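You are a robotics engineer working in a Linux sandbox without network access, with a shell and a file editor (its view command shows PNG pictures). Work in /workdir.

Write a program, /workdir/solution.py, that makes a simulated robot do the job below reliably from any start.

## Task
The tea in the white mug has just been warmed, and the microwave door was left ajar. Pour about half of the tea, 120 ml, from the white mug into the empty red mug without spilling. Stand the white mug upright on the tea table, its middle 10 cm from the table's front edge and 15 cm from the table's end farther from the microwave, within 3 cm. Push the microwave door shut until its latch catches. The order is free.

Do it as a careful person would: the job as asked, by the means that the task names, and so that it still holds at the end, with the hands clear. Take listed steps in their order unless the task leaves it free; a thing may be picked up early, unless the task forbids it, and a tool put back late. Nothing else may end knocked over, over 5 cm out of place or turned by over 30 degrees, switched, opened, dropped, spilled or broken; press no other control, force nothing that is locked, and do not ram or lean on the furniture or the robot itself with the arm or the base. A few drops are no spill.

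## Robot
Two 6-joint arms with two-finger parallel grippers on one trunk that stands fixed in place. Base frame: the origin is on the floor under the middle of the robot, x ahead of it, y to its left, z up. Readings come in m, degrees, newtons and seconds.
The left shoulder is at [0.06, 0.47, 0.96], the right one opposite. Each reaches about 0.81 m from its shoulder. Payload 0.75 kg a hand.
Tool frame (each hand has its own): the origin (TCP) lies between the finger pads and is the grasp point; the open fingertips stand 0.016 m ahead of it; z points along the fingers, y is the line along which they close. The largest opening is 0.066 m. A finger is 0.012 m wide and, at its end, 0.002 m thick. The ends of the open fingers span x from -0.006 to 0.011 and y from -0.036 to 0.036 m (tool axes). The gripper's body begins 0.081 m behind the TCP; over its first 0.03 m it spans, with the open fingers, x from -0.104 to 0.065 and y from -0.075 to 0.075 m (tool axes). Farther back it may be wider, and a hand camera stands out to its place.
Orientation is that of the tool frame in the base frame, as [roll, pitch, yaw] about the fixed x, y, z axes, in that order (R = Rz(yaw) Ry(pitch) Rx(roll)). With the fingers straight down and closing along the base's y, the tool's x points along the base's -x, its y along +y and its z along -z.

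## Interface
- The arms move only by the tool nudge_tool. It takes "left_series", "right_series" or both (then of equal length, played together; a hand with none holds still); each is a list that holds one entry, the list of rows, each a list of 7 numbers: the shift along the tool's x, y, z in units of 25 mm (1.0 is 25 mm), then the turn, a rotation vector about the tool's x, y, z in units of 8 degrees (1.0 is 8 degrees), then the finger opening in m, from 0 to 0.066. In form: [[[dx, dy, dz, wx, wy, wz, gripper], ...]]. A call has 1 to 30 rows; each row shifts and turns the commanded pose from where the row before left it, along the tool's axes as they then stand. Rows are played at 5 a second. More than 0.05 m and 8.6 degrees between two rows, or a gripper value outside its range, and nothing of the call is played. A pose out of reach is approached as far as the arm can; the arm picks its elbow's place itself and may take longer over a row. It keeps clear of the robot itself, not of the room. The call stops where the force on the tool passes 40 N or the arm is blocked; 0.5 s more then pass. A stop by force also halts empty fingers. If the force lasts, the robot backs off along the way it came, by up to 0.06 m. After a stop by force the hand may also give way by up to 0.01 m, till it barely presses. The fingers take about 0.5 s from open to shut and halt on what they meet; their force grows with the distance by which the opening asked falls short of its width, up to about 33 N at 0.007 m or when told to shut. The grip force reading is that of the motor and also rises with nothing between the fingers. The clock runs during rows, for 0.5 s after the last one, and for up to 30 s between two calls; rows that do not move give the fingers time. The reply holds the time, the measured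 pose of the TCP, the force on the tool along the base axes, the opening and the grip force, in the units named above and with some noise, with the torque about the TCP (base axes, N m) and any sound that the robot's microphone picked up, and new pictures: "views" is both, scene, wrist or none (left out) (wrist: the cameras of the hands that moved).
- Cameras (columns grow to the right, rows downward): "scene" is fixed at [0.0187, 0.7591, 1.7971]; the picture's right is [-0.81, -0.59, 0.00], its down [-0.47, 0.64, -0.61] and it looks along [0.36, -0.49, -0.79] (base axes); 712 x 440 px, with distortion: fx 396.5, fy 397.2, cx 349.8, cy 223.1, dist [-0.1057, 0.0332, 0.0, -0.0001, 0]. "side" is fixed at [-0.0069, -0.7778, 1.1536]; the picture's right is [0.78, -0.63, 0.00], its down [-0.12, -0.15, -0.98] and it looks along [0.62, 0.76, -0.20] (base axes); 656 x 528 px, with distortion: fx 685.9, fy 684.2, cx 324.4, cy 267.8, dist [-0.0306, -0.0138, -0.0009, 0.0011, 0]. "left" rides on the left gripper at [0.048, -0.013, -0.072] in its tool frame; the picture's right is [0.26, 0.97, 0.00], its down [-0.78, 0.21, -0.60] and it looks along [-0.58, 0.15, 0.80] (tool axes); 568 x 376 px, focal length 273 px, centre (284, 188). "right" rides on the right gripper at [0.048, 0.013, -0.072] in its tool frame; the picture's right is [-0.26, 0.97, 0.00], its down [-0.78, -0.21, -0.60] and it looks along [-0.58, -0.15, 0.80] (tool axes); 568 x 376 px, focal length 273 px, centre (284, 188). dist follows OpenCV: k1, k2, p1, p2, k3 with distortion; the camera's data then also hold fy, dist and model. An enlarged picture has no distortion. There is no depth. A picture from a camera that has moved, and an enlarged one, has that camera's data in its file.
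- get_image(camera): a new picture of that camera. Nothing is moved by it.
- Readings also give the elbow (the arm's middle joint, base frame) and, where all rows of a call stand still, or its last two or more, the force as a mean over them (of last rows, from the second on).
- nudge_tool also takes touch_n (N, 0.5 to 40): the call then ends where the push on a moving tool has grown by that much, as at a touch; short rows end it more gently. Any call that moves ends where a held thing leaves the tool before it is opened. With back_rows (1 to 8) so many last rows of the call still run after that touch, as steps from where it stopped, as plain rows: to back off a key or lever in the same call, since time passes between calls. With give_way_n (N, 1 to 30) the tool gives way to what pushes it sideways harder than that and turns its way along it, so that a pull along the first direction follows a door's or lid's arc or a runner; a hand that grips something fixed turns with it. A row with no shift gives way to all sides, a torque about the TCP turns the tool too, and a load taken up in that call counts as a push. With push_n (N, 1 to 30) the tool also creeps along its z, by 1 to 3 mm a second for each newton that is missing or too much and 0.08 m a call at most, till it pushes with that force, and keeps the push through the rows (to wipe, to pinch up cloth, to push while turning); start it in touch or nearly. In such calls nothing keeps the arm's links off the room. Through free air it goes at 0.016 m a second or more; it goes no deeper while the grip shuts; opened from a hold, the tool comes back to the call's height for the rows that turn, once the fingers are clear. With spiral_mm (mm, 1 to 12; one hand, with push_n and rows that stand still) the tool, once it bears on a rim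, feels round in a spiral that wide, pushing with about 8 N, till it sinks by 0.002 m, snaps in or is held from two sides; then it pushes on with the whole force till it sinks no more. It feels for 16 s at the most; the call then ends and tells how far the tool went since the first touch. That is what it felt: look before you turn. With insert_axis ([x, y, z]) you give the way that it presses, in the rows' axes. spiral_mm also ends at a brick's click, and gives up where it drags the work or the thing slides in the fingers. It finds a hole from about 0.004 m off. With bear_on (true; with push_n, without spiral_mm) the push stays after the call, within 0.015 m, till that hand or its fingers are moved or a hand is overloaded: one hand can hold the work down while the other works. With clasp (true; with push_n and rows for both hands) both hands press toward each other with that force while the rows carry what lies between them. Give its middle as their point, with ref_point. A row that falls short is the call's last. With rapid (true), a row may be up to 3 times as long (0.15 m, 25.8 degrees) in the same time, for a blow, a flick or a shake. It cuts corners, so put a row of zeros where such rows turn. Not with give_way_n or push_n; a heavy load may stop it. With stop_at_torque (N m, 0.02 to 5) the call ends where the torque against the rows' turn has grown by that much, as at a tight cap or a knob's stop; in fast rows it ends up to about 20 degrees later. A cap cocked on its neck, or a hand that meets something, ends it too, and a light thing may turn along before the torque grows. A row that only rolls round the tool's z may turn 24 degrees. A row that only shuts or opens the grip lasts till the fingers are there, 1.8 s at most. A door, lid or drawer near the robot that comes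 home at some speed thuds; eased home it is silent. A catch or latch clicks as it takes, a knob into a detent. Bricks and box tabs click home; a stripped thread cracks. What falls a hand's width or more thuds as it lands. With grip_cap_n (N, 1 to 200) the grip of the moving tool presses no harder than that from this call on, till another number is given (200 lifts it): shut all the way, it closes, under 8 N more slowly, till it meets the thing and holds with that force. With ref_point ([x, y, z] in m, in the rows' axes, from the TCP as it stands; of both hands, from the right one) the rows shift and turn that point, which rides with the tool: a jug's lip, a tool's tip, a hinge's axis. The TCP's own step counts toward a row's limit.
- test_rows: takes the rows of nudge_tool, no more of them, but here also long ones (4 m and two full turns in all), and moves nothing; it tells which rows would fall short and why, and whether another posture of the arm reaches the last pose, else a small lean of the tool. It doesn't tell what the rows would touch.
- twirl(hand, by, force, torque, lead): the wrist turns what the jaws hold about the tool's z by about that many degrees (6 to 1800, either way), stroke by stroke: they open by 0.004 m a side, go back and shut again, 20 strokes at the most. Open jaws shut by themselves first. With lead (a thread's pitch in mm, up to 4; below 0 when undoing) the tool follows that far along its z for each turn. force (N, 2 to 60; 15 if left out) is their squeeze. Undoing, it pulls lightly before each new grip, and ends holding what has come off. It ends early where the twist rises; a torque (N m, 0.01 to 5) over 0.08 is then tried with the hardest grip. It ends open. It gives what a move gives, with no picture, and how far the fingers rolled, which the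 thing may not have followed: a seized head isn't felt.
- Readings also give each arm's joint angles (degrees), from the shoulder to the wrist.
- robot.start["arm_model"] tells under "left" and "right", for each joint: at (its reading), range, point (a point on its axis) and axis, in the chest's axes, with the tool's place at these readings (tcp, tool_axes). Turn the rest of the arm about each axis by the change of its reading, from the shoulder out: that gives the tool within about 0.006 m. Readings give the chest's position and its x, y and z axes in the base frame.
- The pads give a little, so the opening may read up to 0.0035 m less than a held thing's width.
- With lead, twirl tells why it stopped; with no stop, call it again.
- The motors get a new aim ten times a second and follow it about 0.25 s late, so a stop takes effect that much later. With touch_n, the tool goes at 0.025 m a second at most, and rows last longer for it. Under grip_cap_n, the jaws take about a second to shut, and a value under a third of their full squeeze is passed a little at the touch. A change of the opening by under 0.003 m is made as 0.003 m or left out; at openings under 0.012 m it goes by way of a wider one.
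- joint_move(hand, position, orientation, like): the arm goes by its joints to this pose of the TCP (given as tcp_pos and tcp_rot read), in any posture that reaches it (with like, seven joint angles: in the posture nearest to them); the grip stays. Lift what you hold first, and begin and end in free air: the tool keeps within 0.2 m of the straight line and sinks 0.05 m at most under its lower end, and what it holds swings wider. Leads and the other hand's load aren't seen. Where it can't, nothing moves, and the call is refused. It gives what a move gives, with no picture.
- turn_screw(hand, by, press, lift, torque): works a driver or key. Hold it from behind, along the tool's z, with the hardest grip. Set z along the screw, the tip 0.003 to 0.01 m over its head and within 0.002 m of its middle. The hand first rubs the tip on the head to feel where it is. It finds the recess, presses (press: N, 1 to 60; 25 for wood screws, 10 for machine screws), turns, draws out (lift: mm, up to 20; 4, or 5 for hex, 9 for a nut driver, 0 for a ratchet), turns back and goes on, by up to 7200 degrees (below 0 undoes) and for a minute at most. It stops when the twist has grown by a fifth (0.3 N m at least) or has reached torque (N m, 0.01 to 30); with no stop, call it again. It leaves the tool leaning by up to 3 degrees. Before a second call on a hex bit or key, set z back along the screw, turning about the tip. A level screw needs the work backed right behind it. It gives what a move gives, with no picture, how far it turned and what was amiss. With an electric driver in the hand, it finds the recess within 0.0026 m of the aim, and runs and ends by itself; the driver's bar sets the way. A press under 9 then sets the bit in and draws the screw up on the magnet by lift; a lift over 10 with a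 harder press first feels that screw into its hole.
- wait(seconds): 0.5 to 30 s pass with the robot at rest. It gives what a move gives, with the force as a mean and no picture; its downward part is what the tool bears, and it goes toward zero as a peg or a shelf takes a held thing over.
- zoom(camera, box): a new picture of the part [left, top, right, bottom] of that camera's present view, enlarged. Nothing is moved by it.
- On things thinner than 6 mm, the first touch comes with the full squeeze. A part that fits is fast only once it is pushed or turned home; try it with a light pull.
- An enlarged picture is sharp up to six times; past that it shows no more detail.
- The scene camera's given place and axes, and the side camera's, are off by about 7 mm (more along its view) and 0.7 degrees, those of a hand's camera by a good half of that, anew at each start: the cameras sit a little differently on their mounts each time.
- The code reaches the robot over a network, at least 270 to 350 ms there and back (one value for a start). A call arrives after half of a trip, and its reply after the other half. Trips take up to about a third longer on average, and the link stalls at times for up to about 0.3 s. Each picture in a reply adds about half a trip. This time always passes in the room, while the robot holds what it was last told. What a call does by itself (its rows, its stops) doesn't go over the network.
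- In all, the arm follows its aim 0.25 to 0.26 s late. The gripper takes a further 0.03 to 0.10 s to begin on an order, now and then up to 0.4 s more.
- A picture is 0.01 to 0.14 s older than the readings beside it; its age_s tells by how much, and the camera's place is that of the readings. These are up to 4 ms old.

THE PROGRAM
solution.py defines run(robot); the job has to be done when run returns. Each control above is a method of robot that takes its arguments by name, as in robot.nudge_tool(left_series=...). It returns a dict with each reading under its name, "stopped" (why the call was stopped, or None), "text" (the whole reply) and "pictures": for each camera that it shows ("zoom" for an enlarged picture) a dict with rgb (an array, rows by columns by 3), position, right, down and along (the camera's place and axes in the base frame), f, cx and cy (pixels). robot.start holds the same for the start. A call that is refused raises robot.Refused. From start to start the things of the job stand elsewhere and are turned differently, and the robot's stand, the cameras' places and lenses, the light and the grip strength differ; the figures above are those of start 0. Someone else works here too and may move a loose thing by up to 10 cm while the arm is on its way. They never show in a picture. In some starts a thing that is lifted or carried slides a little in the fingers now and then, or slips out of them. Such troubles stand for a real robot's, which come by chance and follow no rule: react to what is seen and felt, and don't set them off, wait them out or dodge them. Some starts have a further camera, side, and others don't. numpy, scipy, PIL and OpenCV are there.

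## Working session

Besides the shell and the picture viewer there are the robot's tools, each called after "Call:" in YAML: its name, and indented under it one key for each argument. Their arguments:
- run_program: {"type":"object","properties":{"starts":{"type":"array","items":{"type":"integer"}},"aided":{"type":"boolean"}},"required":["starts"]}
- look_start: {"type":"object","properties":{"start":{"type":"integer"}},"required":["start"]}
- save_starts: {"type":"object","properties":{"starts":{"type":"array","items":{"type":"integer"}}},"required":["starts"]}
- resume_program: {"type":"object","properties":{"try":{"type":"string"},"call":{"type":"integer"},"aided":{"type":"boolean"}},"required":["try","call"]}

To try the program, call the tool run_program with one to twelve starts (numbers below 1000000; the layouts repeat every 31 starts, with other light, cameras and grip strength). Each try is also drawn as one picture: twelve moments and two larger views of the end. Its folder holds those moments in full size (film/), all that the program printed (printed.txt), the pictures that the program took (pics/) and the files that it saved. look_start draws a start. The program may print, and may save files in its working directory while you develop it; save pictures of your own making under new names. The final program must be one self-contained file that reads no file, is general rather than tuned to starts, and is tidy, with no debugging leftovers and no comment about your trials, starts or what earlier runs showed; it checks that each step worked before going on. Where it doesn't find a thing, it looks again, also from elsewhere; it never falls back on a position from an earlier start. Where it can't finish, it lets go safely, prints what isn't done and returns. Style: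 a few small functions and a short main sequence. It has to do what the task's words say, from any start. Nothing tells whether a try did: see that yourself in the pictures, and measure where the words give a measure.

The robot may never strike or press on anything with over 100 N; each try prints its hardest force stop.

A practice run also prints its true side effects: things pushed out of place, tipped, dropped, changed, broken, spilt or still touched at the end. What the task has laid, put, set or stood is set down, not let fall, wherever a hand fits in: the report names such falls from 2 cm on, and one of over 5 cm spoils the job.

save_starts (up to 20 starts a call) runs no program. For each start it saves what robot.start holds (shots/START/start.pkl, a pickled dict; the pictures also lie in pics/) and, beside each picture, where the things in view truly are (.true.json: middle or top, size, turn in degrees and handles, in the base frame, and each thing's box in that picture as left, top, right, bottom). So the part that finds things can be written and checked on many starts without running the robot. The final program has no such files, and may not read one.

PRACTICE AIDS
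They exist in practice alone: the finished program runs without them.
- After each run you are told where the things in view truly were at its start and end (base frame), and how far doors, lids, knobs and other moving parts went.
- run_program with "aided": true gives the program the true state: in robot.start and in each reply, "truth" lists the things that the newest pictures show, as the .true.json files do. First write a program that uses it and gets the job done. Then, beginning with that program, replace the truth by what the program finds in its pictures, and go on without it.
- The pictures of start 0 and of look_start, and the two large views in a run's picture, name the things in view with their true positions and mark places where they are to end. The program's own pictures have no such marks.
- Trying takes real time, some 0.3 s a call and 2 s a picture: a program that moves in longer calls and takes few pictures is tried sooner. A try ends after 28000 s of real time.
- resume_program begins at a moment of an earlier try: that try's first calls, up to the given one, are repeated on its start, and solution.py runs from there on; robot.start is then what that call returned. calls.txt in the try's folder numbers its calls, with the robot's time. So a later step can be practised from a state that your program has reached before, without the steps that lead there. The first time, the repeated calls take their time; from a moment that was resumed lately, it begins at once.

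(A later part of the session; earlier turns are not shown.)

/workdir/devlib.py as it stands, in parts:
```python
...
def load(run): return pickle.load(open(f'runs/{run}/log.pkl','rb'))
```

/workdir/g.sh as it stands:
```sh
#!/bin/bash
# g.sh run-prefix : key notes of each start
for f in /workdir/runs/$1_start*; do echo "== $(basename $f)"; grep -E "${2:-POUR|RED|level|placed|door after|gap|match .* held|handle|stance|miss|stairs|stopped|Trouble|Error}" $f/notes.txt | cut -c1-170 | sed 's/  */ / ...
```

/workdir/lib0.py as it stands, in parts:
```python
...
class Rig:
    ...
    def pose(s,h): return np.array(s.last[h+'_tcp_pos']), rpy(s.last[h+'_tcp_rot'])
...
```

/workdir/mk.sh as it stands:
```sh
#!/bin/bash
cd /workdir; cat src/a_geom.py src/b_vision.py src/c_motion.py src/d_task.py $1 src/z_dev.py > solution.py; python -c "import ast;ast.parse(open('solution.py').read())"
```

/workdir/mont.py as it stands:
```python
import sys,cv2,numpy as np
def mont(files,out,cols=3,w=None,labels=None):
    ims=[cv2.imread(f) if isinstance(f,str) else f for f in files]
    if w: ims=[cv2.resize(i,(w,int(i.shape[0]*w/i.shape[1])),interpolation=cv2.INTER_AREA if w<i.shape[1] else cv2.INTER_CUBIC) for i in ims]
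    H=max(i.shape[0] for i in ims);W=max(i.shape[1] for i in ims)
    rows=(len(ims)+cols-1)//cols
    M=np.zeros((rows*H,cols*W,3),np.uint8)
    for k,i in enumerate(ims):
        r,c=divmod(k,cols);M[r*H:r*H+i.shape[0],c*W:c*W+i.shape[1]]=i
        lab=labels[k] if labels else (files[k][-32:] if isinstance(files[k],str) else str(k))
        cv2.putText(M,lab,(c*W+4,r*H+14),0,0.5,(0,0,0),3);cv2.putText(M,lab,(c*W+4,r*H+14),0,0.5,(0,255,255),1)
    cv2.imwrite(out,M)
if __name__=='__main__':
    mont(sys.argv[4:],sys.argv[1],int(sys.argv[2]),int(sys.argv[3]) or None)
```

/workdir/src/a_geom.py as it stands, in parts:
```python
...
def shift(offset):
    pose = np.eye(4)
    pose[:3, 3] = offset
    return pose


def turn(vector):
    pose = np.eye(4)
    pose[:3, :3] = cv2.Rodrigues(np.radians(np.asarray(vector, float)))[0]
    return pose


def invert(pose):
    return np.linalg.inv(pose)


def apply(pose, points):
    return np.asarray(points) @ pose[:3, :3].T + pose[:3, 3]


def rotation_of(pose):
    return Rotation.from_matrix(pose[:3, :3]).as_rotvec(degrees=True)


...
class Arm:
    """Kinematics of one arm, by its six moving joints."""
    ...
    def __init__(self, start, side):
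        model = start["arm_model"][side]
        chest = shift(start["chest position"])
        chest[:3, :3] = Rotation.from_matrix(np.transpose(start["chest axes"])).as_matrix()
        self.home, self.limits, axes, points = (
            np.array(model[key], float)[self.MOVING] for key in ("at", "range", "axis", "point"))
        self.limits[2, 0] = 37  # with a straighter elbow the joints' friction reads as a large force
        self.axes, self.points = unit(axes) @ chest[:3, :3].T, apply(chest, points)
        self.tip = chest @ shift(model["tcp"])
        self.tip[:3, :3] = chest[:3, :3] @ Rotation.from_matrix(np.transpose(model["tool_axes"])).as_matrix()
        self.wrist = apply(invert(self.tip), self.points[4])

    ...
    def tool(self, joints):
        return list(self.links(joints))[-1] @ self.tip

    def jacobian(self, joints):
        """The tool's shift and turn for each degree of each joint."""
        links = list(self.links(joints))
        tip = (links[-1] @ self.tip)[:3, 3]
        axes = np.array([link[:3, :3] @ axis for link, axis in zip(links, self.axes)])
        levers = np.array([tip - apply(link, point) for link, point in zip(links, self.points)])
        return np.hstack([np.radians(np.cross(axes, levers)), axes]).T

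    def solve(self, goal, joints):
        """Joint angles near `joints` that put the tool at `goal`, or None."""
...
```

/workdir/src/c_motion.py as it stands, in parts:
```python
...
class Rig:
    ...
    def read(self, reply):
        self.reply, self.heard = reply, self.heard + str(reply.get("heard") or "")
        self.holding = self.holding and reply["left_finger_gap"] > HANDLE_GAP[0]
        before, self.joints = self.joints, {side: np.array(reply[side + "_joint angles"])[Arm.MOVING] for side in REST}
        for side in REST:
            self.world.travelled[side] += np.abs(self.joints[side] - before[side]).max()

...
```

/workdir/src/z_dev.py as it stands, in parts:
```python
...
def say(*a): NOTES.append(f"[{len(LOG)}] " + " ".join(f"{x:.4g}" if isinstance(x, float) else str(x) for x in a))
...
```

```bash
cd /workdir; ./g.sh 012
```

```text
== 012_start36
[21] door after -0.2432 True
[29] handle 28.423523 -179.6
[29] level 16 white 59.5 step 27.29
[50] gap 0.0091 33.6
[52] stance [-20. 1. 176.]
[54] match 20 held 0.85 0.75 [ 0.4938 -0.1516 0.9672 -20.6644 -1.3995 -178.0235] [-0.001 -0.0074 0.0001 3.7772 -4.5249 15.4731]
[54] miss [ 6.1363 -17.3205 -23.1397]
[54] stairs [ 50. 45. 64. -76. -32. 27.] [ 49. 51. 53. -87. -38. 69.] True
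[56] match 22 held 1.00 0.80 [ 0.4681 -0.1654 0.9293 -23.8065 28.7808 -174.5725] [-0.0006 -0.0081 0.0011 4.2348 -4.9109 14.1971]
[56] miss [ -0.0587 -0.0412 -14.7886]
[61] match 24 held 1.00 0.80 [ 0.4722 -0.1656 0.9169 -23.8245 27.0667 -173.4784] [-0.0008 -0.0084 0.0011 4.1501 -4.5038 14.1699]
[61] miss [-1.0647 -0.3748 -1.4849]
[61] POUR 203.5 36.57 69.86 36.03
[63] stairs [ 50. 52. 53. -85. -37. 34.] [ 9. 22. 104. -106. -61. 19.] True
[64] mv l t 118 [0.497 0.23 0.938] err [ -56.6 -387.4 51.6] [-19.4 0.1 -4.2] q [ 48. 52. 52. -90. -37. 40.] F [-6.7, 10.0, -1.2] 0.0084 stopped in row 6 (left 
[64] stairs [ 48. 52. 52. -90. -37. 40.] [ 9. 22. 104. -106. -61. 19.] True
[65] mv l t 120 [0.497 0.23 0.938] err [ -55.8 -385.7 49.6] [-18.1 1.9 -3.9] q [ 48. 52. 51. -93. -38. 45.] F [-2.2, 3.8, -0.2] 0.0084 stopped in row 5 (left h
[65] stairs [ 48. 52. 51. -93. -38. 45.] [ 9. 22. 104. -106. -61. 19.] True
[66] mv l t 122 [0.497 0.23 0.938] err [ -51.8 -382.3 51.2] [-16.9 3.4 -3.4] q [ 48. 52. 50. -97. -38. 50.] F [4.7, -4.7, 0.1] 0.0084 stopped in row 5 (left ha
[66] stairs [ 48. 52. 50. -97. -38. 50.] [ 9. 22. 104. -106. -61. 19.] True
[67] mv l t 124 [0.497 0.23 0.938] err [ -45.5 -375.2 47.7] [-15.1 5.5 -2.7] q [ 47. 52. 50. -101. -40. 55.] F [-0.9, 2.3, 0.2] 0.0084 stopped in row 6 (l
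 raise Trouble(f"the {side} arm was stopped: {self.reply['stopped']}")
<run_path>.Trouble: the left arm was stopped: stopped in row 6 (left hand): the force on the tool passed its limit at 40 N (the readings are from after the stop); the com
[68] stairs [ 47. 52. 50. -101. -40. 47.] [ 9. 22. 104. -106. -61. 19.] True
[69] mv l t 127.4 [0.497 0.23 0.938] err [ -43. -369.7 42.7] [-12.1 -0.2 -5.7] q [ 46. 52. 49. -105. -41. 52.] F [0.5, 1.2, 0.0] 0.0084 stopped in row 5 (
[69] stairs [ 46. 52. 49. -105. -41. 52.] [ 9. 22. 104. -106. -61. 19.] True
[70] mv l t 129.5 [0.497 0.23 0.938] err [ -36.7 -361.9 40.7] [-10.2 1.9 -5. ] q [ 46. 52. 48. -109. -43. 58.] F [0.5, 2.2, -0.1] 0.0084 stopped in row 6 
[70] stairs [ 46. 52. 48. -109. -43. 58.] [ 9. 22. 104. -106. -61. 19.] True
[71] mv l t 131.5 [0.497 0.23 0.938] err [ -34.4 -355.6 37.9] [-8.2 4.4 -4.5] q [ 45. 52. 47. -113. -44. 63.] F [-3.0, 4.3, -1.2] 0.0084 stopped in row 5 (l
[71] stairs [ 45. 52. 47. -113. -44. 63.] [ 9. 22. 104. -106. -61. 19.] True
[72] mv l t 133.6 [0.497 0.23 0.938] err [ -24.6 -342.5 35. ] [-6.3 6.8 -3.6] q [ 43. 52. 46. -116. -47. 67.] F [6.8, -5.7, 0.6] 0.0084 stopped in row 6 (le
 raise Trouble(f"the {side} arm was stopped: {self.reply['stopped']}")
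<run_path>.Trouble: the left arm was stopped: stopped in row 6 (left hand): the force on the tool passed its limit at 40 N (the readings are from after the stop); the com
== 012_start48
[14] door after 0.3289 True
[22] handle 26.94811 179.7
[22] level 16 white 59.5 step 25.63
[37] gap 0.0082 24.1
[39] stance [-10. 1. 176.]
[41] match 20 held 0.75 0.73 [ 0.5329 -0.0491 0.9783 -9.8547 -4.113 -175.5175] [ 0.0052 -0.0014 0.0033 1.5161 -0.6925 17.4916]
[41] miss [ 11.3594 -9.9836 -34.9541]
[43] match 22 held 1.00 0.78 [ 0.4999 -0.0478 0.9207 -14.1449 35.1623 -168.4252] [ 0.0043 -0.0053 0.0013 2.9851 -1.5931 17.1004]
[43] miss [ 5.1948 -1.8959 -7.6204]
[45] match 24 held 1.00 0.78 [ 0.5085 -0.0517 0.9134 -14.156 33.1796 -167.6623] [ 0.0041 -0.0066 0.0013 3.1689 -0.8061 16.5076]
[45] miss [0.4138 0.5672 0.3027]
[45] POUR 203.5 36.57 69.86 36.03
[47] stairs [ 40. 47. 58. -106. -46. 45.] [ 9. 26. 97. -115. -63. 24.] True
[48] mv l t 99 [0.497 0.237 0.938] err [ -4.7 -282.3 36.8] [-7.7 1.5 -3.8] q [ 38. 47. 57. -111. -50. 51.] F [-1.5, 1.2, -0.2] 0.0073 stopped in row 8 (left
[48] stairs [ 38. 47. 57. -111. -50. 51.] [ 9. 26. 97. -115. -63. 24.] True
[49] mv l t 101.2 [0.497 0.237 0.938] err [ 3. -266.6 34.5] [-5.6 4.5 -3.1] q [ 36. 47. 56. -114. -52. 56.] F [-6.4, 5.7, -1.3] 0.0073 stopped in row 6 (l
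[49] stairs [ 36. 47. 56. -114. -52. 56.] [ 9. 26. 97. -115. -63. 24.] True
[50] mv l t 103.3 [0.497 0.237 0.938] err [ 8.7 -251. 32.6] [-3. 7.3 -2.4] q [ 34. 46. 56. -118. -55. 61.] F [9.1, -5.2, 1.7] 0.0073 stopped in row 6 (le
[50] stairs [ 34. 46. 56. -118. -55. 61.] [ 9. 26. 97. -115. -63. 24.] True
[51] mv l t 105.4 [0.497 0.237 0.938] err [ 12.1 -237.7 35.9] [-1.2 9.8 -2. ] q [ 33. 46. 55. -121. -58. 65.] F [-7.2, 5.2, -1.5] 0.0073 stopped in row 6 (l
 raise Trouble(f"the {side} arm was stopped: {self.reply['stopped']}")
<run_path>.Trouble: the left arm was stopped: stopped in row 6 (left hand): the force on the tool passed its limit at 40 N (the readings are from after the stop); the com
[52] stairs [ 33. 46. 55. -120. -57. 53.] [ 9. 26. 97. -115. -63. 24.] True
[58] match 26 held 1.00 0.84 [ 0.5575 0.2432 0.8084 1.3487 -0.3913 178.2362] [ 0.0034 -0.0058 -0.001 1.7112 -0.2809 15.3026]
[74] placed [ 0.0053 0.0007 -0. ]
== 012_start51
[23] door after 0.5876 True
[31] handle 27.066599 -179.7
[31] level 16 white 59.5 step 20.44
[48] gap 0.0088 32.6
[50] stance [-20. 1. 176.]
[52] match 20 held 0.77 0.82 [ 0.5074 -0.1262 0.9706 -19.2343 -1.8909 179.5272] [-0.0012 -0.0077 0.0038 2.0097 -4.1519 12.7994]
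[52] miss [ -1.0289 -19.8503 -23.858 ]
[54] match 22 held 1.00 0.77 [ 0.4759 -0.1457 0.9315 -25.0606 28.1989 -175.9191] [ 0.0005 -0.0095 0.0039 3.2737 -4.4242 11.3331]
[54] miss [ 1.8985 1.3579 -15.0911]
[56] match 24 held 1.00 0.78 [ 0.4795 -0.1465 0.9166 -24.8982 27.1479 -174.1743] [-0.0002 -0.01 0.0038 3.2922 -4.2575 11.3338]
[56] miss [0.9243 1.7815 0.3421]
[56] POUR 203.5 36.57 69.86 36.8
[58] stairs [ 51. 48. 62. -82. -41. 26.] [ 11. 20. 110. -106. -62. 16.] True
[59] mv l t 108 [0.493 0.233 0.936] err [ -38.8 -363.5 33.5] [-16.7 0.2 -5.1] q [ 49. 48. 61. -90. -42. 34.] F [0.2, 2.1, -0.5] 0.0083 stopped in row 7 (left ha
[59] stairs [ 49. 48. 61. -90. -42. 34.] [ 11. 20. 110. -106. -62. 16.] True
[60] mv l t 110.2 [0.493 0.233 0.936] err [ -27.6 -351.6 31.6] [-14.2 2.8 -4.4] q [ 47. 48. 60. -97. -43. 42.] F [-5.7, 7.4, -2.6] 0.0083 stopped in row 7 (left
[60] stairs [ 47. 48. 60. -97. -43. 42.] [ 11. 20. 110. -106. -62. 16.] True
[61] mv l t 112.2 [0.493 0.233 0.936] err [ -23.6 -346.7 32.8] [-12.7 4.5 -4. ] q [ 46. 48. 59. -101. -44. 48.] F [6.6, -4.6, -0.6] 0.0083 stopped in row 5
[61] stairs [ 46. 48. 59. -101. -44. 48.] [ 11. 20. 110. -106. -62. 16.] True
[62] mv l t 114.4 [0.493 0.233 0.936] err [ -15.6 -337.1 32.5] [-10.8 6.5 -3.4] q [ 45. 48. 58. -106. -45. 54.] F [-4.4, 6.2, -1.3] 0.0083 stopped in row 7
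 raise Trouble(f"the {side} arm was stopped: {self.reply['stopped']}")
<run_path>.Trouble: the left arm was stopped: stopped in row 7 (left hand): the force on the tool passed its limit at 40 N (the readings are from after the stop); the com
[63] stairs [ 45. 48. 58. -106. -45. 46.] [ 11. 20. 110. -106. -62. 16.] True
[64] mv l t 117.9 [0.493 0.233 0.936] err [ -10.1 -329.3 31. ] [-8. 1.2 -5.9] q [ 44. 48. 58. -110. -46. 51.] F [6.5, -4.2, 0.4] 0.0083 stopped in row 6 (le
[64] stairs [ 44. 48. 58. -110. -46. 51.] [ 11. 20. 110. -106. -62. 16.] True
[65] mv l t 120 [0.493 0.233 0.936] err [ -1.9 -315.7 31. ] [-5.5 4.1 -5.3] q [ 43. 47. 56. -116. -49. 58.] F [-1.0, 1.5, -1.2] 0.0083 stopped in row 6 (lef
[65] stairs [ 43. 47. 56. -116. -49. 58.] [ 11. 20. 110. -106. -62. 16.] True
[66] mv l t 121.9 [0.493 0.233 0.936] err [ 1.5 -307.2 28.3] [-3.8 6.3 -4.8] q [ 42. 47. 56. -118. -51. 62.] F [-1.6, 3.3, -1.4] 0.0083 stopped in row 5 (l
[66] stairs [ 42. 47. 56. -118. -51. 62.] [ 11. 20. 110. -106. -62. 16.] True
[67] mv l t 123.8 [0.493 0.233 0.936] err [ 4.9 -298.5 24.9] [-2.2 8.4 -4.1] q [ 41. 47. 55. -121. -53. 65.] F [2.8, -1.7, -0.1] 0.0083 stopped in row 5 (l
 raise Trouble(f"the {side} arm was stopped: {self.reply['stopped']}")
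<run_path>.Trouble: the left arm was stopped: stopped in row 5 (left hand): the force on the tool passed its limit at 40 N (the readings are from after the stop); the com
== 012_start62
[7] stairs [39. 19. 69. 2. 82. 22.] [ 66. 47. 55. -82. 77. 104.] True
[14] door after -0.2952 True
[22] handle 26.355537 -180
[22] level 16 white 59.5 step 24.12
[39] gap 0.0102 33.6
[41] stance [ 0. 0. 176.]
[43] match 20 held 0.96 0.70 [ 0.467 0.0135 0.9639 1.5471 1.322 167.2402] [ 0.0033 -0.0108 -0.0044 1.0423 -5.1692 -0.8232]
[43] miss [ 5.4516 -3.9402 -23.6807]
[45] match 22 held 1.00 0.77 [ 0.4483 0.0159 0.926 -17.9906 33.4609 -164.1408] [ 0.0023 -0.0068 0.0002 1.1466 -6.093 -0.829 ]
[45] miss [ -9.7577 -4.8158 -13.9735]
[47] match 24 held 1.00 0.76 [ 0.4413 0.0118 0.9125 -17.6651 31.9459 -165.0248] [ 0.0017 -0.007 0.0012 1.4359 -5.989 -1.1797]
[53] stance [ 0. 0. 176.]
[55] match 30 held 0.97 0.76 [ 0.4718 0.0067 0.9698 1.2203 -2.2512 176.205 ] [ 0.0046 -0.0084 0.0031 0.5269 -4.4685 -0.9511]
[61] stance [ 0. 0. 176.]
[63] match 36 held 1.00 0.76 [ 0.4698 0.0137 0.961 3.2183 1.3294 179.1745] [ 0.0044 -0.0089 0.0032 -2.1972 -5.8425 1.8778]
[69] stance [ 0. 0. 176.]
[71] match 42 held 0.88 0.76 [ 0.4656 0.0173 0.9735 -0.0734 -0.6228 177.0272] [ 0.0049 -0.0096 0.0039 -2.1902 -6.0508 2.9407]
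[71] miss [ 2.5007 -0.904 -31.3868]
[73] match 44 held 1.00 0.77 [ 0.4346 0.0194 0.9251 -15.601 35.3197 -167.579 ] [ 0.0043 -0.01 0.0048 -1.062 -7.2488 2.1394]
[73] miss [ -3.1707 -0.0101 -13.9958]
[75] match 46 held 1.00 0.75 [ 0.4341 0.0177 0.9105 -15.5223 33.2344 -166.9018] [ 0.0041 -0.0097 0.0051 -0.6844 -7.0648 2.2564]
[75] miss [0.7276 0.4781 1.9651]
[75] POUR 203.5 36.57 69.86 36.65
[79] level 49 red 36 step 16.11
[79] RED 114.1
[83] match 50 held 1.00 0.81 [ 0.5581 0.3296 0.8065 -0.0688 -1.1957 179.7178] [ 0.0039 -0.0086 0. -0.5506 -5.2241 2.0503]
[97] placed [ 0.0059 -0.0178 0. ]
[101] handle 26.342836 179.7
[101] level 57 white 27 step 17.83
[120] gap 0.0095 32.8
[126] match 61 held 1.00 0.57 [ 0.5509 0.3679 0.8078 19.6662 0.1267 -175.6269] [ 0.0073 -0.0092 -0.0072 -17.4478 -6.0786 11.37 ]
[141] placed [ 0.0067 -0.0086 0. ]
```

```bash
cd /workdir; ./g.sh 012 "match .* (red|white|table)" | sed -n '/start62/,$p'; python mont.py v/a.jpg 3 520 runs/012_start62/ov0{21,23,25,31,37,43,50,51,52,61,62,63}.jpg
python - <<'E'
import pickle,numpy as np
exec(open('src/a_geom.py').read())
np.set_printoptions(precision=2,suppress=True,linewidth=200)
s,L=pickle.load(open('runs/012_start36/log.pkl','rb')); arm=Arm(s,'left'); arm.limits[2,0]=0
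for i in (64,65):
    q=np.array(L[i-1][2]['left_joint angles'])[Arm.MOVING]; q0=q.copy(); pose=arm.tool(q)
    for r in L[i][1]['left_series'][0][:9]:
        r=np.array(r); pose=pose@shift(r[:3]*.025)@turn(r[3:6]*8); q=arm.solve(pose,q); print(q-q0)
    print('after',np.array(L[i][2]['left_joint angles'])[Arm.MOVING]-q0, L[i][2]['text'][-420:])
E
```

```text
== 012_start62
[2] match 2 table 0.70 0.93 [0.4431 0.5018 0.78 0. 0. 1.2029] 
[4] match 3 table 0.42 0.98 [0.4438 0.5001 0.78 0. 0. 0.9268] 
[6] match 4 table 0.46 0.91 [0.4467 0.4988 0.78 0. 0. 1.3252] 
[14] match 6 table 0.44 0.87 [0.447 0.4987 0.78 0. 0. 1.2098] 
[16] match 8 table 0.61 0.84 [ 0.4487 0.4967 0.78 0. 0. -0.1114] 
[16] match 9 red 1.00 0.70 [ 0.4851 0.0641 0.78 0. 0. -0.1114] 
[18] match 10 table 0.72 0.87 [ 0.4483 0.4892 0.78 0. 0. -0.0056] 
[18] match 11 red 1.00 0.67 [ 0.4842 0.0626 0.78 0. 0. -0.1114] 
[20] match 12 table 0.38 0.95 [0.4462 0.4849 0.78 0. 0. 0.0243] 
[20] match 13 white 1.00 0.91 [0.5513 0.1933 0.78 0. 0. 0.0243] 
[22] match 14 white 1.00 0.87 [0.5497 0.1948 0.78 0. 0. 0.0243] 
[22] match 15 white 1.00 0.84 [ 0.5497 0.1952 0.78 0. 0. -179.5155] 
[27] match 17 white 0.72 0.89 [ 0.5577 0.1964 0.7802 0. 0. -178.1257] 
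[29] match 18 white 0.90 0.85 [ 0.5584 0.1968 0.7812 0. 0. -179.7327] 
[31] match 19 white 0.78 0.72 [ 0.5589 0.196 0.7818 0. 0. 178.7032] 
[43] match 21 red 0.35 0.81 [ 0.4857 0.0642 0.78 0. 0. -0.1114] 
[45] match 23 red 0.34 0.70 [ 0.4852 0.0642 0.78 0. 0. -0.1114] 
[47] match 25 red 0.26 0.67 [ 0.485 0.0641 0.78 0. 0. -0.1114] 
[51] match 26 table 0.62 0.86 [ 0.4514 0.4932 0.78 0. 0. -0.4038] 
[51] match 27 red 0.96 0.76 [ 0.4859 0.065 0.78 0. 0. -0.4038] 
[53] match 28 table 0.72 0.86 [ 0.4514 0.492 0.78 0. 0. -0.3818] 
[53] match 29 red 1.00 0.70 [ 0.4858 0.0652 0.78 0. 0. -0.4038] 
[55] match 31 red 0.26 0.92 [ 0.4852 0.0658 0.78 0. 0. -0.4038] 
[59] match 32 table 0.63 0.88 [ 0.4512 0.4909 0.78 0. 0. -0.3669] 
[59] match 33 red 0.93 0.77 [ 0.4862 0.0656 0.78 0. 0. -0.3669] 
[61] match 34 table 0.71 0.87 [ 0.4511 0.4896 0.78 0. 0. -0.3399] 
[61] match 35 red 1.00 0.71 [ 0.4858 0.0654 0.78 0. 0. -0.3669] 
[63] match 37 red 0.29 0.91 [ 0.4847 0.065 0.78 0. 0. -0.3669] 
[67] match 38 table 0.63 0.87 [ 0.451 0.4885 0.78 0. 0. -0.345 ] 
[67] match 39 red 0.94 0.80 [ 0.4861 0.0664 0.78 0. 0. -0.345 ] 
[69] match 40 table 0.72 0.81 [ 0.4509 0.4875 0.78 0. 0. -0.3419] 
[69] match 41 red 1.00 0.74 [ 0.4856 0.0663 0.78 0. 0. -0.345 ] 
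[71] match 43 red 0.49 0.80 [ 0.4857 0.0664 0.78 0. 0. -0.345 ] 
[73] match 45 red 0.41 0.69 [ 0.4852 0.0667 0.78 0. 0. -0.345 ] 
[75] match 47 red 0.33 0.67 [ 0.4853 0.0668 0.78 0. 0. -0.345 ] 
[79] match 48 red 1.00 0.84 [ 0.4848 0.0666 0.78 0. 0. -0.345 ] 
[97] match 51 table 0.73 0.93 [ 0.4503 0.4863 0.78 0. 0. -0.3574] 
[97] match 52 white 0.70 0.84 [ 0.5629 0.3167 0.78 0. 0. 166.1034] 
[99] match 53 table 0.40 0.96 [ 0.4502 0.4871 0.78 0. 0. -0.3412] 
[99] match 54 white 1.00 0.73 [ 0.5613 0.3174 0.78 0. 0. -0.3412] 
[101] match 55 white 1.00 0.85 [ 0.5627 0.3162 0.78 0. 0. -0.3412] 
[101] match 56 white 1.00 0.82 [ 0.5626 0.3164 0.78 0. 0. 178.9731] 
[106] match 58 white 0.66 0.84 [ 0.5694 0.3214 0.7798 0. 0. -179.2998] 
[108] match 59 white 0.88 0.82 [ 0.5694 0.3214 0.7808 0. 0. -179.8545] 
[110] match 60 white 0.82 0.67 [ 0.568 0.3187 0.7808 0. 0. 178.5557] 
[141] match 62 table 0.72 0.94 [ 0.4517 0.4888 0.78 0. 0. -0.4621] 
[141] match 63 white 0.73 0.83 [ 0.5649 0.3299 0.78 0. 0. 179.88 ] 
[-0.   -1.9  -1.35 -1.58 -0.12  1.91]
[-0.   -3.77 -1.92 -2.95 -0.32  3.63]
[-0.72 -5.04 -1.56 -4.26 -0.77  4.98]
[-1.19 -5.73 -1.58 -5.57 -1.25  6.36]
[-1.67 -6.38 -1.97 -6.89 -1.75  7.76]
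[-2.14 -7.11 -1.6  -8.08 -2.26  9.  ]
[-2.61 -7.8  -1.62 -9.28 -2.8  10.27]
[ -3.09  -8.45  -2.01 -10.49  -3.36  11.56]
[ -3.56  -9.18  -1.64 -11.56  -3.93  12.7 ]
after [-0.2  0.  -0.6 -3.3 -0.4  4.6] 85.0, 53.0]
right_elbow: [0.176, -0.465, 1.2429]
left joints allow a turn about the tool's z of: [220.0, -130.0]
chest position: [-0.0001, -0.0, 0.9601]
chest axes: [[1.0, 0.0, -0.0001], [0.0, 1.0, 0.0], [0.0001, 0.0, 1.0]]
stops so far: 2, the hardest at 40 N
stopped in row 5 (left hand): the force on the tool passed its limit at 40 N (the readings are from after the stop); the commanded pose is now the measured one
[-0.   -1.9  -1.35 -1.55 -0.33  1.89]
[-0.   -3.77 -1.92 -2.89 -0.44  3.58]
[-0.72 -5.07 -1.56 -4.12 -0.93  4.84]
[-1.19 -5.76 -1.58 -5.35 -1.45  6.11]
[-1.66 -6.42 -1.97 -6.58 -2.    7.4 ]
[-2.13 -7.14 -1.6  -7.68 -2.55  8.54]
[-2.6  -7.84 -1.62 -8.79 -3.12  9.71]
[-3.07 -8.49 -2.01 -9.91 -3.72 10.9 ]
[ -3.54  -9.22  -1.64 -10.9   -4.31  11.95]
after [-0.5  0.  -1.2 -3.8 -0.7  5.1] 85.0, 53.0]
right_elbow: [0.176, -0.465, 1.2429]
left joints allow a turn about the tool's z of: [220.0, -120.0]
chest position: [-0.0001, -0.0, 0.9601]
chest axes: [[1.0, 0.0, -0.0001], [0.0, 1.0, 0.0], [0.0001, 0.0, 1.0]]
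stops so far: 3, the hardest at 40 N
stopped in row 5 (left hand): the force on the tool passed its limit at 40 N (the readings are from after the stop); the commanded pose is now the measured one
```

View /workdir/v/a.jpg

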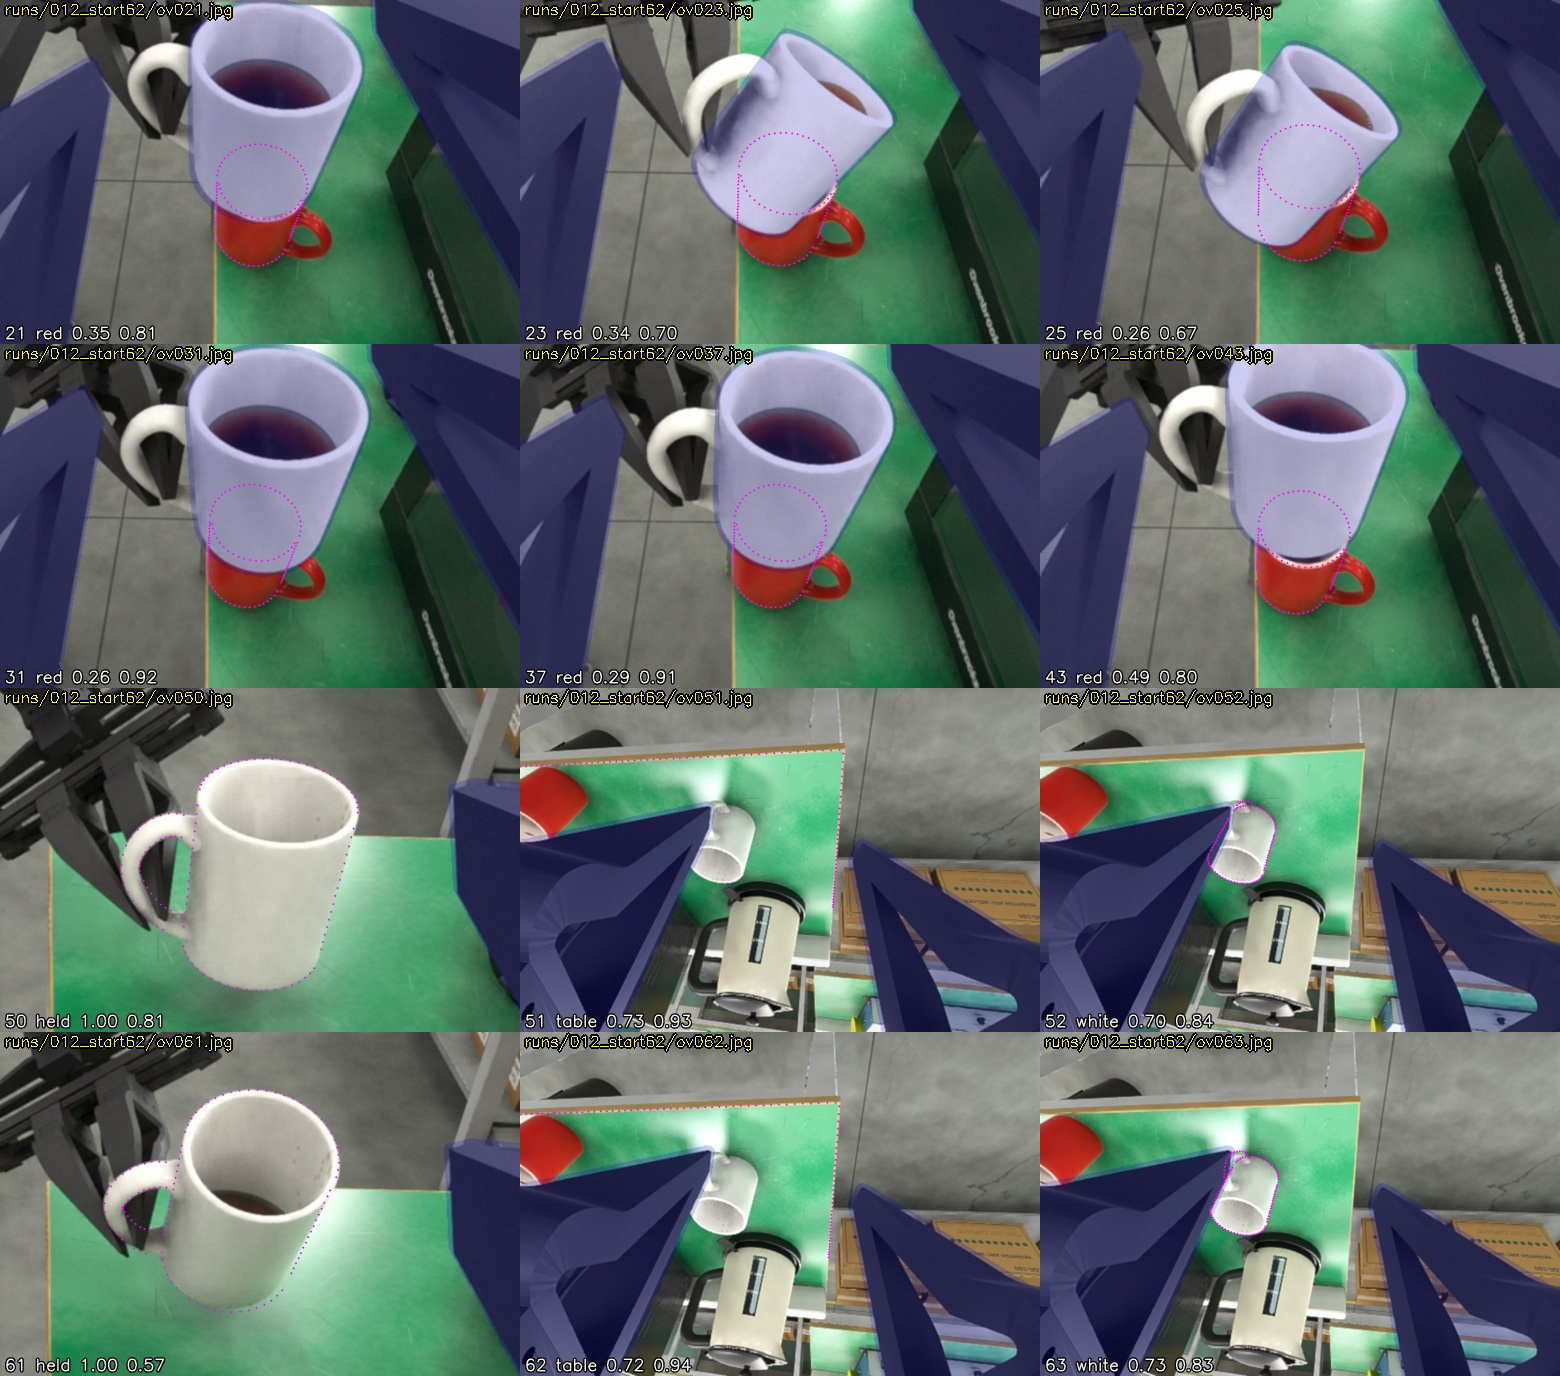

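```bash
cd /workdir; cat > x2.py <<'E'
def run(robot):
    import pickle
    s0 = ARM_START
    arm = Arm(s0, "left"); arm.limits[2, 0] = 0
    def state(o):
        q = np.array(o["left_joint angles"])[Arm.MOVING]
        links = list(arm.links(q)); pts = np.array([apply(l, p) for l, p in zip(links, arm.points)]); ax = np.array([l[:3, :3] @ a for l, a in zip(links, arm.axes)])
        F = np.array(o["left_force"]); return q, np.cross(ax, pts[4] - pts) @ F + ax @ np.array(o["left_torque"]), F
    q0, t, F = state(robot.start); say(q0, t, F)
    cmd = q0 + [0, -0.3, -1.0, 0, 0, 0]; tot = np.zeros(6)
    def step(d, n=1):
        nonlocal cmd, tot
        rows = []
        for _ in range(n):
            s = invert(arm.tool(cmd)) @ arm.tool(cmd + d); cmd = cmd + d; tot = tot + d
            rows.append(np.r_[s[:3, 3] / 0.025, rotation_of(s) / 8, 0].tolist())
        o = robot.nudge_tool(left_series=[rows]); q, t, F = state(o)
        say("cmd", tot[1:3], "q", (q - q0)[1:3].round(1), "tau", t[1:3].round(1), "F", np.linalg.norm(F).round(), (o["stopped"] or "")[:20])
        return o["stopped"]
    step(np.array([0, 0, -0.6, 0, 0, 0]), 2)
    for i in range(16):
        if step(np.array([0, -0.5, 0, 0, 0, 0])): return
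    for v in (0.2, 0.35, 0.5, 0.7):
        if step(np.array([0, -v, 0, 0, 0, 0]), 6): return
E
python - <<'E'
import pickle
s,L=pickle.load(open('/workdir/runs/012_start36/log.pkl','rb'))
open('/workdir/x2s.py','w').write("ARM_START="+repr({k:s[k] for k in ('arm_model','chest position','chest axes')})+"\n"+open('/workdir/x2.py').read())
E
./mk.sh x2s.py; sed -n 60,65p runs/012_start36/calls.txt
```

```text
60 106.3 s nudge_tool
61 106.7 s zoom
62 113.1 s nudge_tool
63 116.0 s nudge_tool
64 118.0 s nudge_tool
65 120.0 s nudge_tool
```

Call:
resume_program:
  try: "012_start36"
  call: 63

```text
start 36: the program ran to its end; ended at 127 s after 9 calls; force stops 1, the hardest at 40 N; side effects: mug is still touched; picture: runs/013_start36/film.png
truly, at the start (base frame, m): mug middle [0.547, 0.023, 0.827], turned 180.0 degrees; mug middle [0.495, -0.114, 0.827], turned -173.0 degrees; microwave door middle [0.602, -0.129, 0.916], turned to 20.0 degrees (shut 0.0, open 100.0); microwave power dial middle [0.63, -0.353, 0.967], turned to 180.0 degrees (shut 0.0, open 180.0); teaspoon middle [0.51, -0.289, 0.787], turned -90.0 degrees; microwave timer dial middle [0.63, -0.353, 0.874], turned to 0.0 degrees (shut 0.0, open 300.0); sponge middle [0.611, -0.424, 0.796]
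truly, at the end (base frame, m): mug middle [0.476, -0.156, 1.012], turned 178.0 degrees; mug middle [0.495, -0.114, 0.827], turned -173.0 degrees; tea table top [0.56, -0.05, 0.78], turned 90.0 degrees; microwave door middle [0.658, -0.134, 0.916], turned to -0.0 degrees (shut 0.0, open 100.0); microwave power dial middle [0.63, -0.353, 0.967], turned to 180.0 degrees (shut 0.0, open 180.0); teaspoon middle [0.51, -0.289, 0.787], turned -90.0 degrees; microwave timer dial middle [0.63, -0.353, 0.874], turned to 0.0 degrees (shut 0.0, open 300.0); mug middle [0.8, -0.132, 1.087], turned 90.0 degrees; sponge middle [0.611, -0.424, 0.796]; microwave turntable middle [0.793, -0.142, 0.828], turned to 0.0 degrees (shut 0.0, open 90.0)
truly, parts that move: microwave door turns from 0 (shut) to 100 (open) degrees: 20 at the start, -0 to 20 on the way, -0 at the end; microwave power dial turns from 0 (shut) to 180 (open) degrees: 180 at the start, 180 to 180 on the way, 180 at the end; microwave timer dial turns from 0 (shut) to 300 (open) degrees: 0 at the start, 0 to 0 on the way, 0 at the end; kettle lid turns from 0 (shut) to 82 (open) degrees: -0 at the start, -0 to -0 on the way, -0 at the end; kettle switch turns from 0 (shut) to 14 (open) degrees: 0 at the start, 0 to 0 on the way, 0 at the end; microwave turntable turns from 0 (shut) to 90 (open) degrees: 0 at the start, 0 to 0 on the way, 0 at the end
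```

```bash
cd /workdir; cat runs/013*/notes.txt
```

```text
[0] [ 49.5  51.7  53.3 -84.8 -36.6  34.4] [ 0.2998  4.0504  0.4748  0.0725 -0.3582  0.1547] [ 10.  -11.6  -5.3]
[1] cmd [ 0.  -1.2] q [ 0.  -0.9] tau [1.7 2.3] F 13 
[2] cmd [-0.5 -1.2] q [ 0. -1.] tau [4.1 2.4] F 8 
[3] cmd [-1.  -1.2] q [ 0.  -1.1] tau [5.5 2.6] F 10 
[4] cmd [-1.5 -1.2] q [ 0.  -1.1] tau [7.4 2.1] F 20 
[5] cmd [-2.  -1.2] q [-0.1 -1.1] tau [9.  2.5] F 24 
[6] cmd [-2.5 -1.2] q [-0.1 -1.1] tau [9.5 3.1] F 23 
[7] cmd [-3.  -1.2] q [-0.2 -1.1] tau [10.9  2.4] F 34 
[8] cmd [-3.5 -1.2] q [-0.2 -1.1] tau [11.9  2.6] F 38 
[9] cmd [-4.  -1.2] q [-0.3 -1.1] tau [1.  0.3] F 3 stopped in row 1 (le
```

```bash
cd /workdir; python - <<'E'
s=open('x2s.py').read()
i=s.index("    def step(d, n=1)")
s=s[:i]+'''    def seq(ds):
        nonlocal cmd, tot
        rows = []
        for a, b in ds:
            d = np.array([0, a, b, 0, 0, 0])
            s = invert(arm.tool(cmd)) @ arm.tool(cmd + d); cmd = cmd + d; tot = tot + d
            rows.append(np.r_[s[:3, 3] / 0.025, rotation_of(s) / 8, 0].tolist())
        o = robot.nudge_tool(left_series=[rows]); q, t, F = state(o)
        say("cmd", tot[1:3], "q", (q - q0)[1:3].round(1), "tau", t[1:3].round(1), "F", np.linalg.norm(F).round(), (o["stopped"] or "")[:20])
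        if o["stopped"]: cmd = q.copy(); tot = q - q0
        return o["stopped"]
    seq([(0.5, 0)]); seq([(0.5, 0)]); seq([(0.5, 0)]); seq([(0.5, 0)]); seq([(0.5, 0)]); seq([(0.5, 0)])
    say("down then up")
    seq([(0.5, 0), (0.5, -0.3), (-1.5, -0.5), (-1.5, -0.3), (-1.5, -0.3), (-1, -0.3), (-1, -0.3), (-1, -0.3)])
    say("creep on")
    for i in range(10):
        if seq([(-0.4, -0.15)]): break
'''
open('x2s.py','w').write(s)
E
./mk.sh x2s.py
```

```text
(no output)
```

Call:
resume_program:
  try: "012_start36"
  call: 63

```text
start 36: the program ran to its end; ended at 137 s after 17 calls; force stops 1, the hardest at 40 N; side effects: mug is still touched; picture: runs/014_start36/film.png
truly, at the start (base frame, m): mug middle [0.547, 0.023, 0.827], turned 180.0 degrees; mug middle [0.495, -0.114, 0.827], turned -173.0 degrees; microwave door middle [0.602, -0.129, 0.916], turned to 20.0 degrees (shut 0.0, open 100.0); microwave power dial middle [0.63, -0.353, 0.967], turned to 180.0 degrees (shut 0.0, open 180.0); teaspoon middle [0.51, -0.289, 0.787], turned -90.0 degrees; microwave timer dial middle [0.63, -0.353, 0.874], turned to 0.0 degrees (shut 0.0, open 300.0); sponge middle [0.611, -0.424, 0.796]
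truly, at the end (base frame, m): mug middle [0.481, -0.157, 0.993], turned 178.0 degrees; mug middle [0.495, -0.114, 0.827], turned -173.0 degrees; tea table top [0.56, -0.05, 0.78], turned 90.0 degrees; microwave door middle [0.658, -0.134, 0.916], turned to -0.0 degrees (shut 0.0, open 100.0); microwave power dial middle [0.63, -0.353, 0.967], turned to 180.0 degrees (shut 0.0, open 180.0); teaspoon middle [0.51, -0.289, 0.787], turned -90.0 degrees; microwave timer dial middle [0.63, -0.353, 0.874], turned to 0.0 degrees (shut 0.0, open 300.0); mug middle [0.8, -0.132, 1.087], turned 90.0 degrees; sponge middle [0.611, -0.424, 0.796]
truly, parts that move: microwave door turns from 0 (shut) to 100 (open) degrees: 20 at the start, -0 to 20 on the way, -0 at the end; microwave power dial turns from 0 (shut) to 180 (open) degrees: 180 at the start, 180 to 180 on the way, 180 at the end; microwave timer dial turns from 0 (shut) to 300 (open) degrees: 0 at the start, 0 to 0 on the way, 0 at the end
```

```bash
cd /workdir; cat runs/014*/notes.txt
```

```text
[0] [ 49.5  51.7  53.3 -84.8 -36.6  34.4] [ 0.2998  4.0504  0.4748  0.0725 -0.3582  0.1547] [ 10.  -11.6  -5.3]
[1] cmd [0.5 0. ] q [0. 0.] tau [0.9 0.5] F 1 
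[2] cmd [1. 0.] q [0. 0.] tau [0.5 0.9] F 6 
[3] cmd [1.5 0. ] q [0.1 0. ] tau [-1.8  0.3] F 11 
[4] cmd [2. 0.] q [0.4 0. ] tau [-1.3  0. ] F 6 
[5] cmd [2.5 0. ] q [1.1 0. ] tau [-0.8  0.7] F 9 
[6] cmd [3. 0.] q [1.4 0.1] tau [-1.2 -0.6] F 3 
[6] down then up
[7] cmd [-3.5 -2.3] q [ 2.2 -1.5] tau [0.5 0.4] F 1 stopped in row 8 (le
[7] creep on
[8] cmd [ 1.8  -1.65] q [ 2.2 -1.5] tau [1.  1.9] F 13 
[9] cmd [ 1.4 -1.8] q [ 2.2 -1.5] tau [1. 1.] F 5 
[10] cmd [ 1.   -1.95] q [ 2.2 -1.5] tau [3.9 1.1] F 11 
[11] cmd [ 0.6 -2.1] q [ 2.2 -1.5] tau [4.3 2. ] F 7 
[12] cmd [ 0.2  -2.25] q [ 2.2 -1.6] tau [6. 2.] F 15 
[13] cmd [-0.2 -2.4] q [ 2.1 -1.6] tau [6.4 3.4] F 11 
[14] cmd [-0.6  -2.55] q [ 2.1 -1.6] tau [8.2 2.6] F 21 
[15] cmd [-1.  -2.7] q [ 2.  -1.7] tau [8.2 3.4] F 16 
[16] cmd [-1.4  -2.85] q [ 2.  -1.9] tau [9.2 3. ] F 22 
[17] cmd [-1.8 -3. ] q [ 1.9 -2.1] tau [10.7  3. ] F 29 
```

```bash
cd /workdir; python - <<'E'
s=open('x2s.py').read()
i=s.index("    seq([(0.5, 0)]); seq")
s=s[:i]+'''    say("lever", np.degrees(arm.jacobian(q0)[2, 1]))
    for i in range(18):
        if seq([(-0.5, -0.15)]): break
    say("faster")
    for i in range(3):
        if seq([(-0.7, -0.2)] * 4): break
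'''
open('x2s.py','w').write(s)
E
./mk.sh x2s.py; grep -E "^\[(50|51|52|53)\]" runs/012_start36/notes.txt | cut -c1-200
```

```text
[50] gap 0.0091 33.6
[51]   mv l t 88.2 [0.505 0.01  0.831] err [ 0.3  1.7 -8.8] [0.5 1.3 0.5] q [ 35.  46.  86. -74. -32.  17.] F [13.1, -9.0, -17.8] 0.0091 
[52]   mv l t 91.1 [0.504 0.011 0.941] err [-0.5 -0.1  0.5] [ 0.3 -0.5  0.1] q [  34.   35.   82. -102.  -37.   40.] F [1.5, -2.9, -14.4] 0.0087 
[52] stance [-20.   1. 176.]
[53]   mv l t 95.8 [ 0.428 -0.152  0.999] err [-6.  -1.5  3.5] [ 0.3 -0.2 -0.5] q [ 50.  45.  64. -76. -32.  27.] F [-14.0, 18.0, -0.2] 0.0091 
```

Call:
resume_program:
  try: "012_start36"
  call: 51

```text
start 36: the program ran to its end; ended at 114 s after 21 calls; force stops 0; side effects: mug is still touched; picture: runs/015_start36/film.png
truly, at the start (base frame, m): mug middle [0.547, 0.023, 0.827], turned 180.0 degrees; mug middle [0.495, -0.114, 0.827], turned -173.0 degrees; microwave door middle [0.602, -0.129, 0.916], turned to 20.0 degrees (shut 0.0, open 100.0); microwave power dial middle [0.63, -0.353, 0.967], turned to 180.0 degrees (shut 0.0, open 180.0); teaspoon middle [0.51, -0.289, 0.787], turned -90.0 degrees; microwave timer dial middle [0.63, -0.353, 0.874], turned to 0.0 degrees (shut 0.0, open 300.0); sponge middle [0.611, -0.424, 0.796]
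truly, at the end (base frame, m): mug middle [0.562, 0.017, 1.072], turned -176.0 degrees; mug middle [0.495, -0.114, 0.827], turned -173.0 degrees; tea table top [0.56, -0.05, 0.78], turned 90.0 degrees; microwave door middle [0.658, -0.134, 0.916], turned to -0.0 degrees (shut 0.0, open 100.0); microwave power dial middle [0.63, -0.353, 0.967], turned to 180.0 degrees (shut 0.0, open 180.0); microwave timer dial middle [0.63, -0.353, 0.874], turned to 0.0 degrees (shut 0.0, open 300.0); mug middle [0.8, -0.132, 1.087], turned 90.0 degrees; teaspoon middle [0.51, -0.289, 0.787], turned -90.0 degrees; kettle switch middle [0.713, 0.193, 0.818], turned to 0.0 degrees (shut 0.0, open 14.0); kettle lid middle [0.811, 0.245, 0.995], turned to -0.0 degrees (shut 0.0, open 82.0); microwave turntable middle [0.793, -0.142, 0.828], turned to 0.0 degrees (shut 0.0, open 90.0); sponge middle [0.611, -0.424, 0.796]; kettle middle [0.81, 0.217, 0.894], turned -90.0 degrees
truly, parts that move: microwave door turns from 0 (shut) to 100 (open) degrees: 20 at the start, -0 to 20 on the way, -0 at the end; microwave power dial turns from 0 (shut) to 180 (open) degrees: 180 at the start, 180 to 180 on the way, 180 at the end; microwave timer dial turns from 0 (shut) to 300 (open) degrees: 0 at the start, 0 to 0 on the way, 0 at the end; kettle lid turns from 0 (shut) to 82 (open) degrees: -0 at the start, -0 to -0 on the way, -0 at the end; kettle switch turns from 0 (shut) to 14 (open) degrees: 0 at the start, 0 to 0 on the way, 0 at the end; microwave turntable turns from 0 (shut) to 90 (open) degrees: 0 at the start, 0 to 0 on the way, 0 at the end
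```

```bash
cd /workdir; cat runs/015*/notes.txt
```

```text
[0] [ 35.4  46.4  86.5 -74.1 -31.5  17.4] [ 0.4596  8.4872  1.0663  0.2163 -0.5264  0.3051] [ 12.4  -9.3 -18.9]
[0] lever -0.6223
[1] cmd [-0.5  -0.15] q [-0.6  0. ] tau [ 7.6 -0. ] F 26 
[2] cmd [-1.  -0.3] q [-1.2  0.1] tau [7.7 0.1] F 26 
[3] cmd [-1.5  -0.45] q [-1.8  0.1] tau [7.8 0.8] F 23 
[4] cmd [-2.  -0.6] q [-2.2  0.1] tau [7.6 2.8] F 16 
[5] cmd [-2.5  -0.75] q [-2.8  0. ] tau [7.7 1.5] F 20 
[6] cmd [-3.  -0.9] q [-3.4  0. ] tau [7.9 3. ] F 17 
[7] cmd [-3.5  -1.05] q [-4.  0.] tau [7.8 3.1] F 16 
[8] cmd [-4.  -1.2] q [-4.2 -0.4] tau [7.7 3.6] F 16 
[9] cmd [-4.5  -1.35] q [-4.8 -0.5] tau [7.3 2.3] F 16 
[10] cmd [-5.  -1.5] q [-5.4 -0.5] tau [7.3 2.2] F 17 
[11] cmd [-5.5  -1.65] q [-5.7 -0.8] tau [7.5 2.7] F 16 
[12] cmd [-6.  -1.8] q [-6.2 -0.8] tau [7.2 3.2] F 15 
[13] cmd [-6.5  -1.95] q [-6.8 -0.9] tau [7.8 3.5] F 16 
[14] cmd [-7.  -2.1] q [-7.2 -1.2] tau [7.4 3. ] F 15 
[15] cmd [-7.5  -2.25] q [-7.8 -1.3] tau [7.4 3.5] F 15 
[16] cmd [-8.  -2.4] q [-8.3 -1.4] tau [7.5 3.2] F 15 
[17] cmd [-8.5  -2.55] q [-8.8 -1.7] tau [7.6 3.7] F 15 
[18] cmd [-9.  -2.7] q [-9.5 -1.7] tau [8.  3.8] F 16 
[18] faster
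[19] cmd [-11.8  -3.5] q [-12.2  -2.3] tau [7.7 3.6] F 15 
[20] cmd [-14.6  -4.3] q [-15.   -3.2] tau [7.1 3.8] F 14 
[21] cmd [-17.4  -5.1] q [-18.   -3.9] tau [7.2 3.5] F 14 
```

```bash
cd /workdir; python - <<'E'
s=open('x2s.py').read()
i=s.index('    say("lever"')
s=s[:i]+'''    seq([(-0.5, -0.2)] * 3)
    for k in range(7):
        if seq([(0.3, -1.25)] * 4) or seq([(0.8, -0.2)] * 4): break
        say("lever", np.degrees(arm.jacobian(cmd + [0, 0.3, 1.2, 0, 0, 0])[2, 1]).round(3), cmd.round())
        if seq([(-0.7, -0.1)] * 4) or seq([(-0.5, -0.15)]) or seq([(-0.5, -0.15)]) or seq([(-0.5, -0.15)]): break
'''
open('x2s.py','w').write(s)
E
./mk.sh x2s.py
```

```text
(no output)
```

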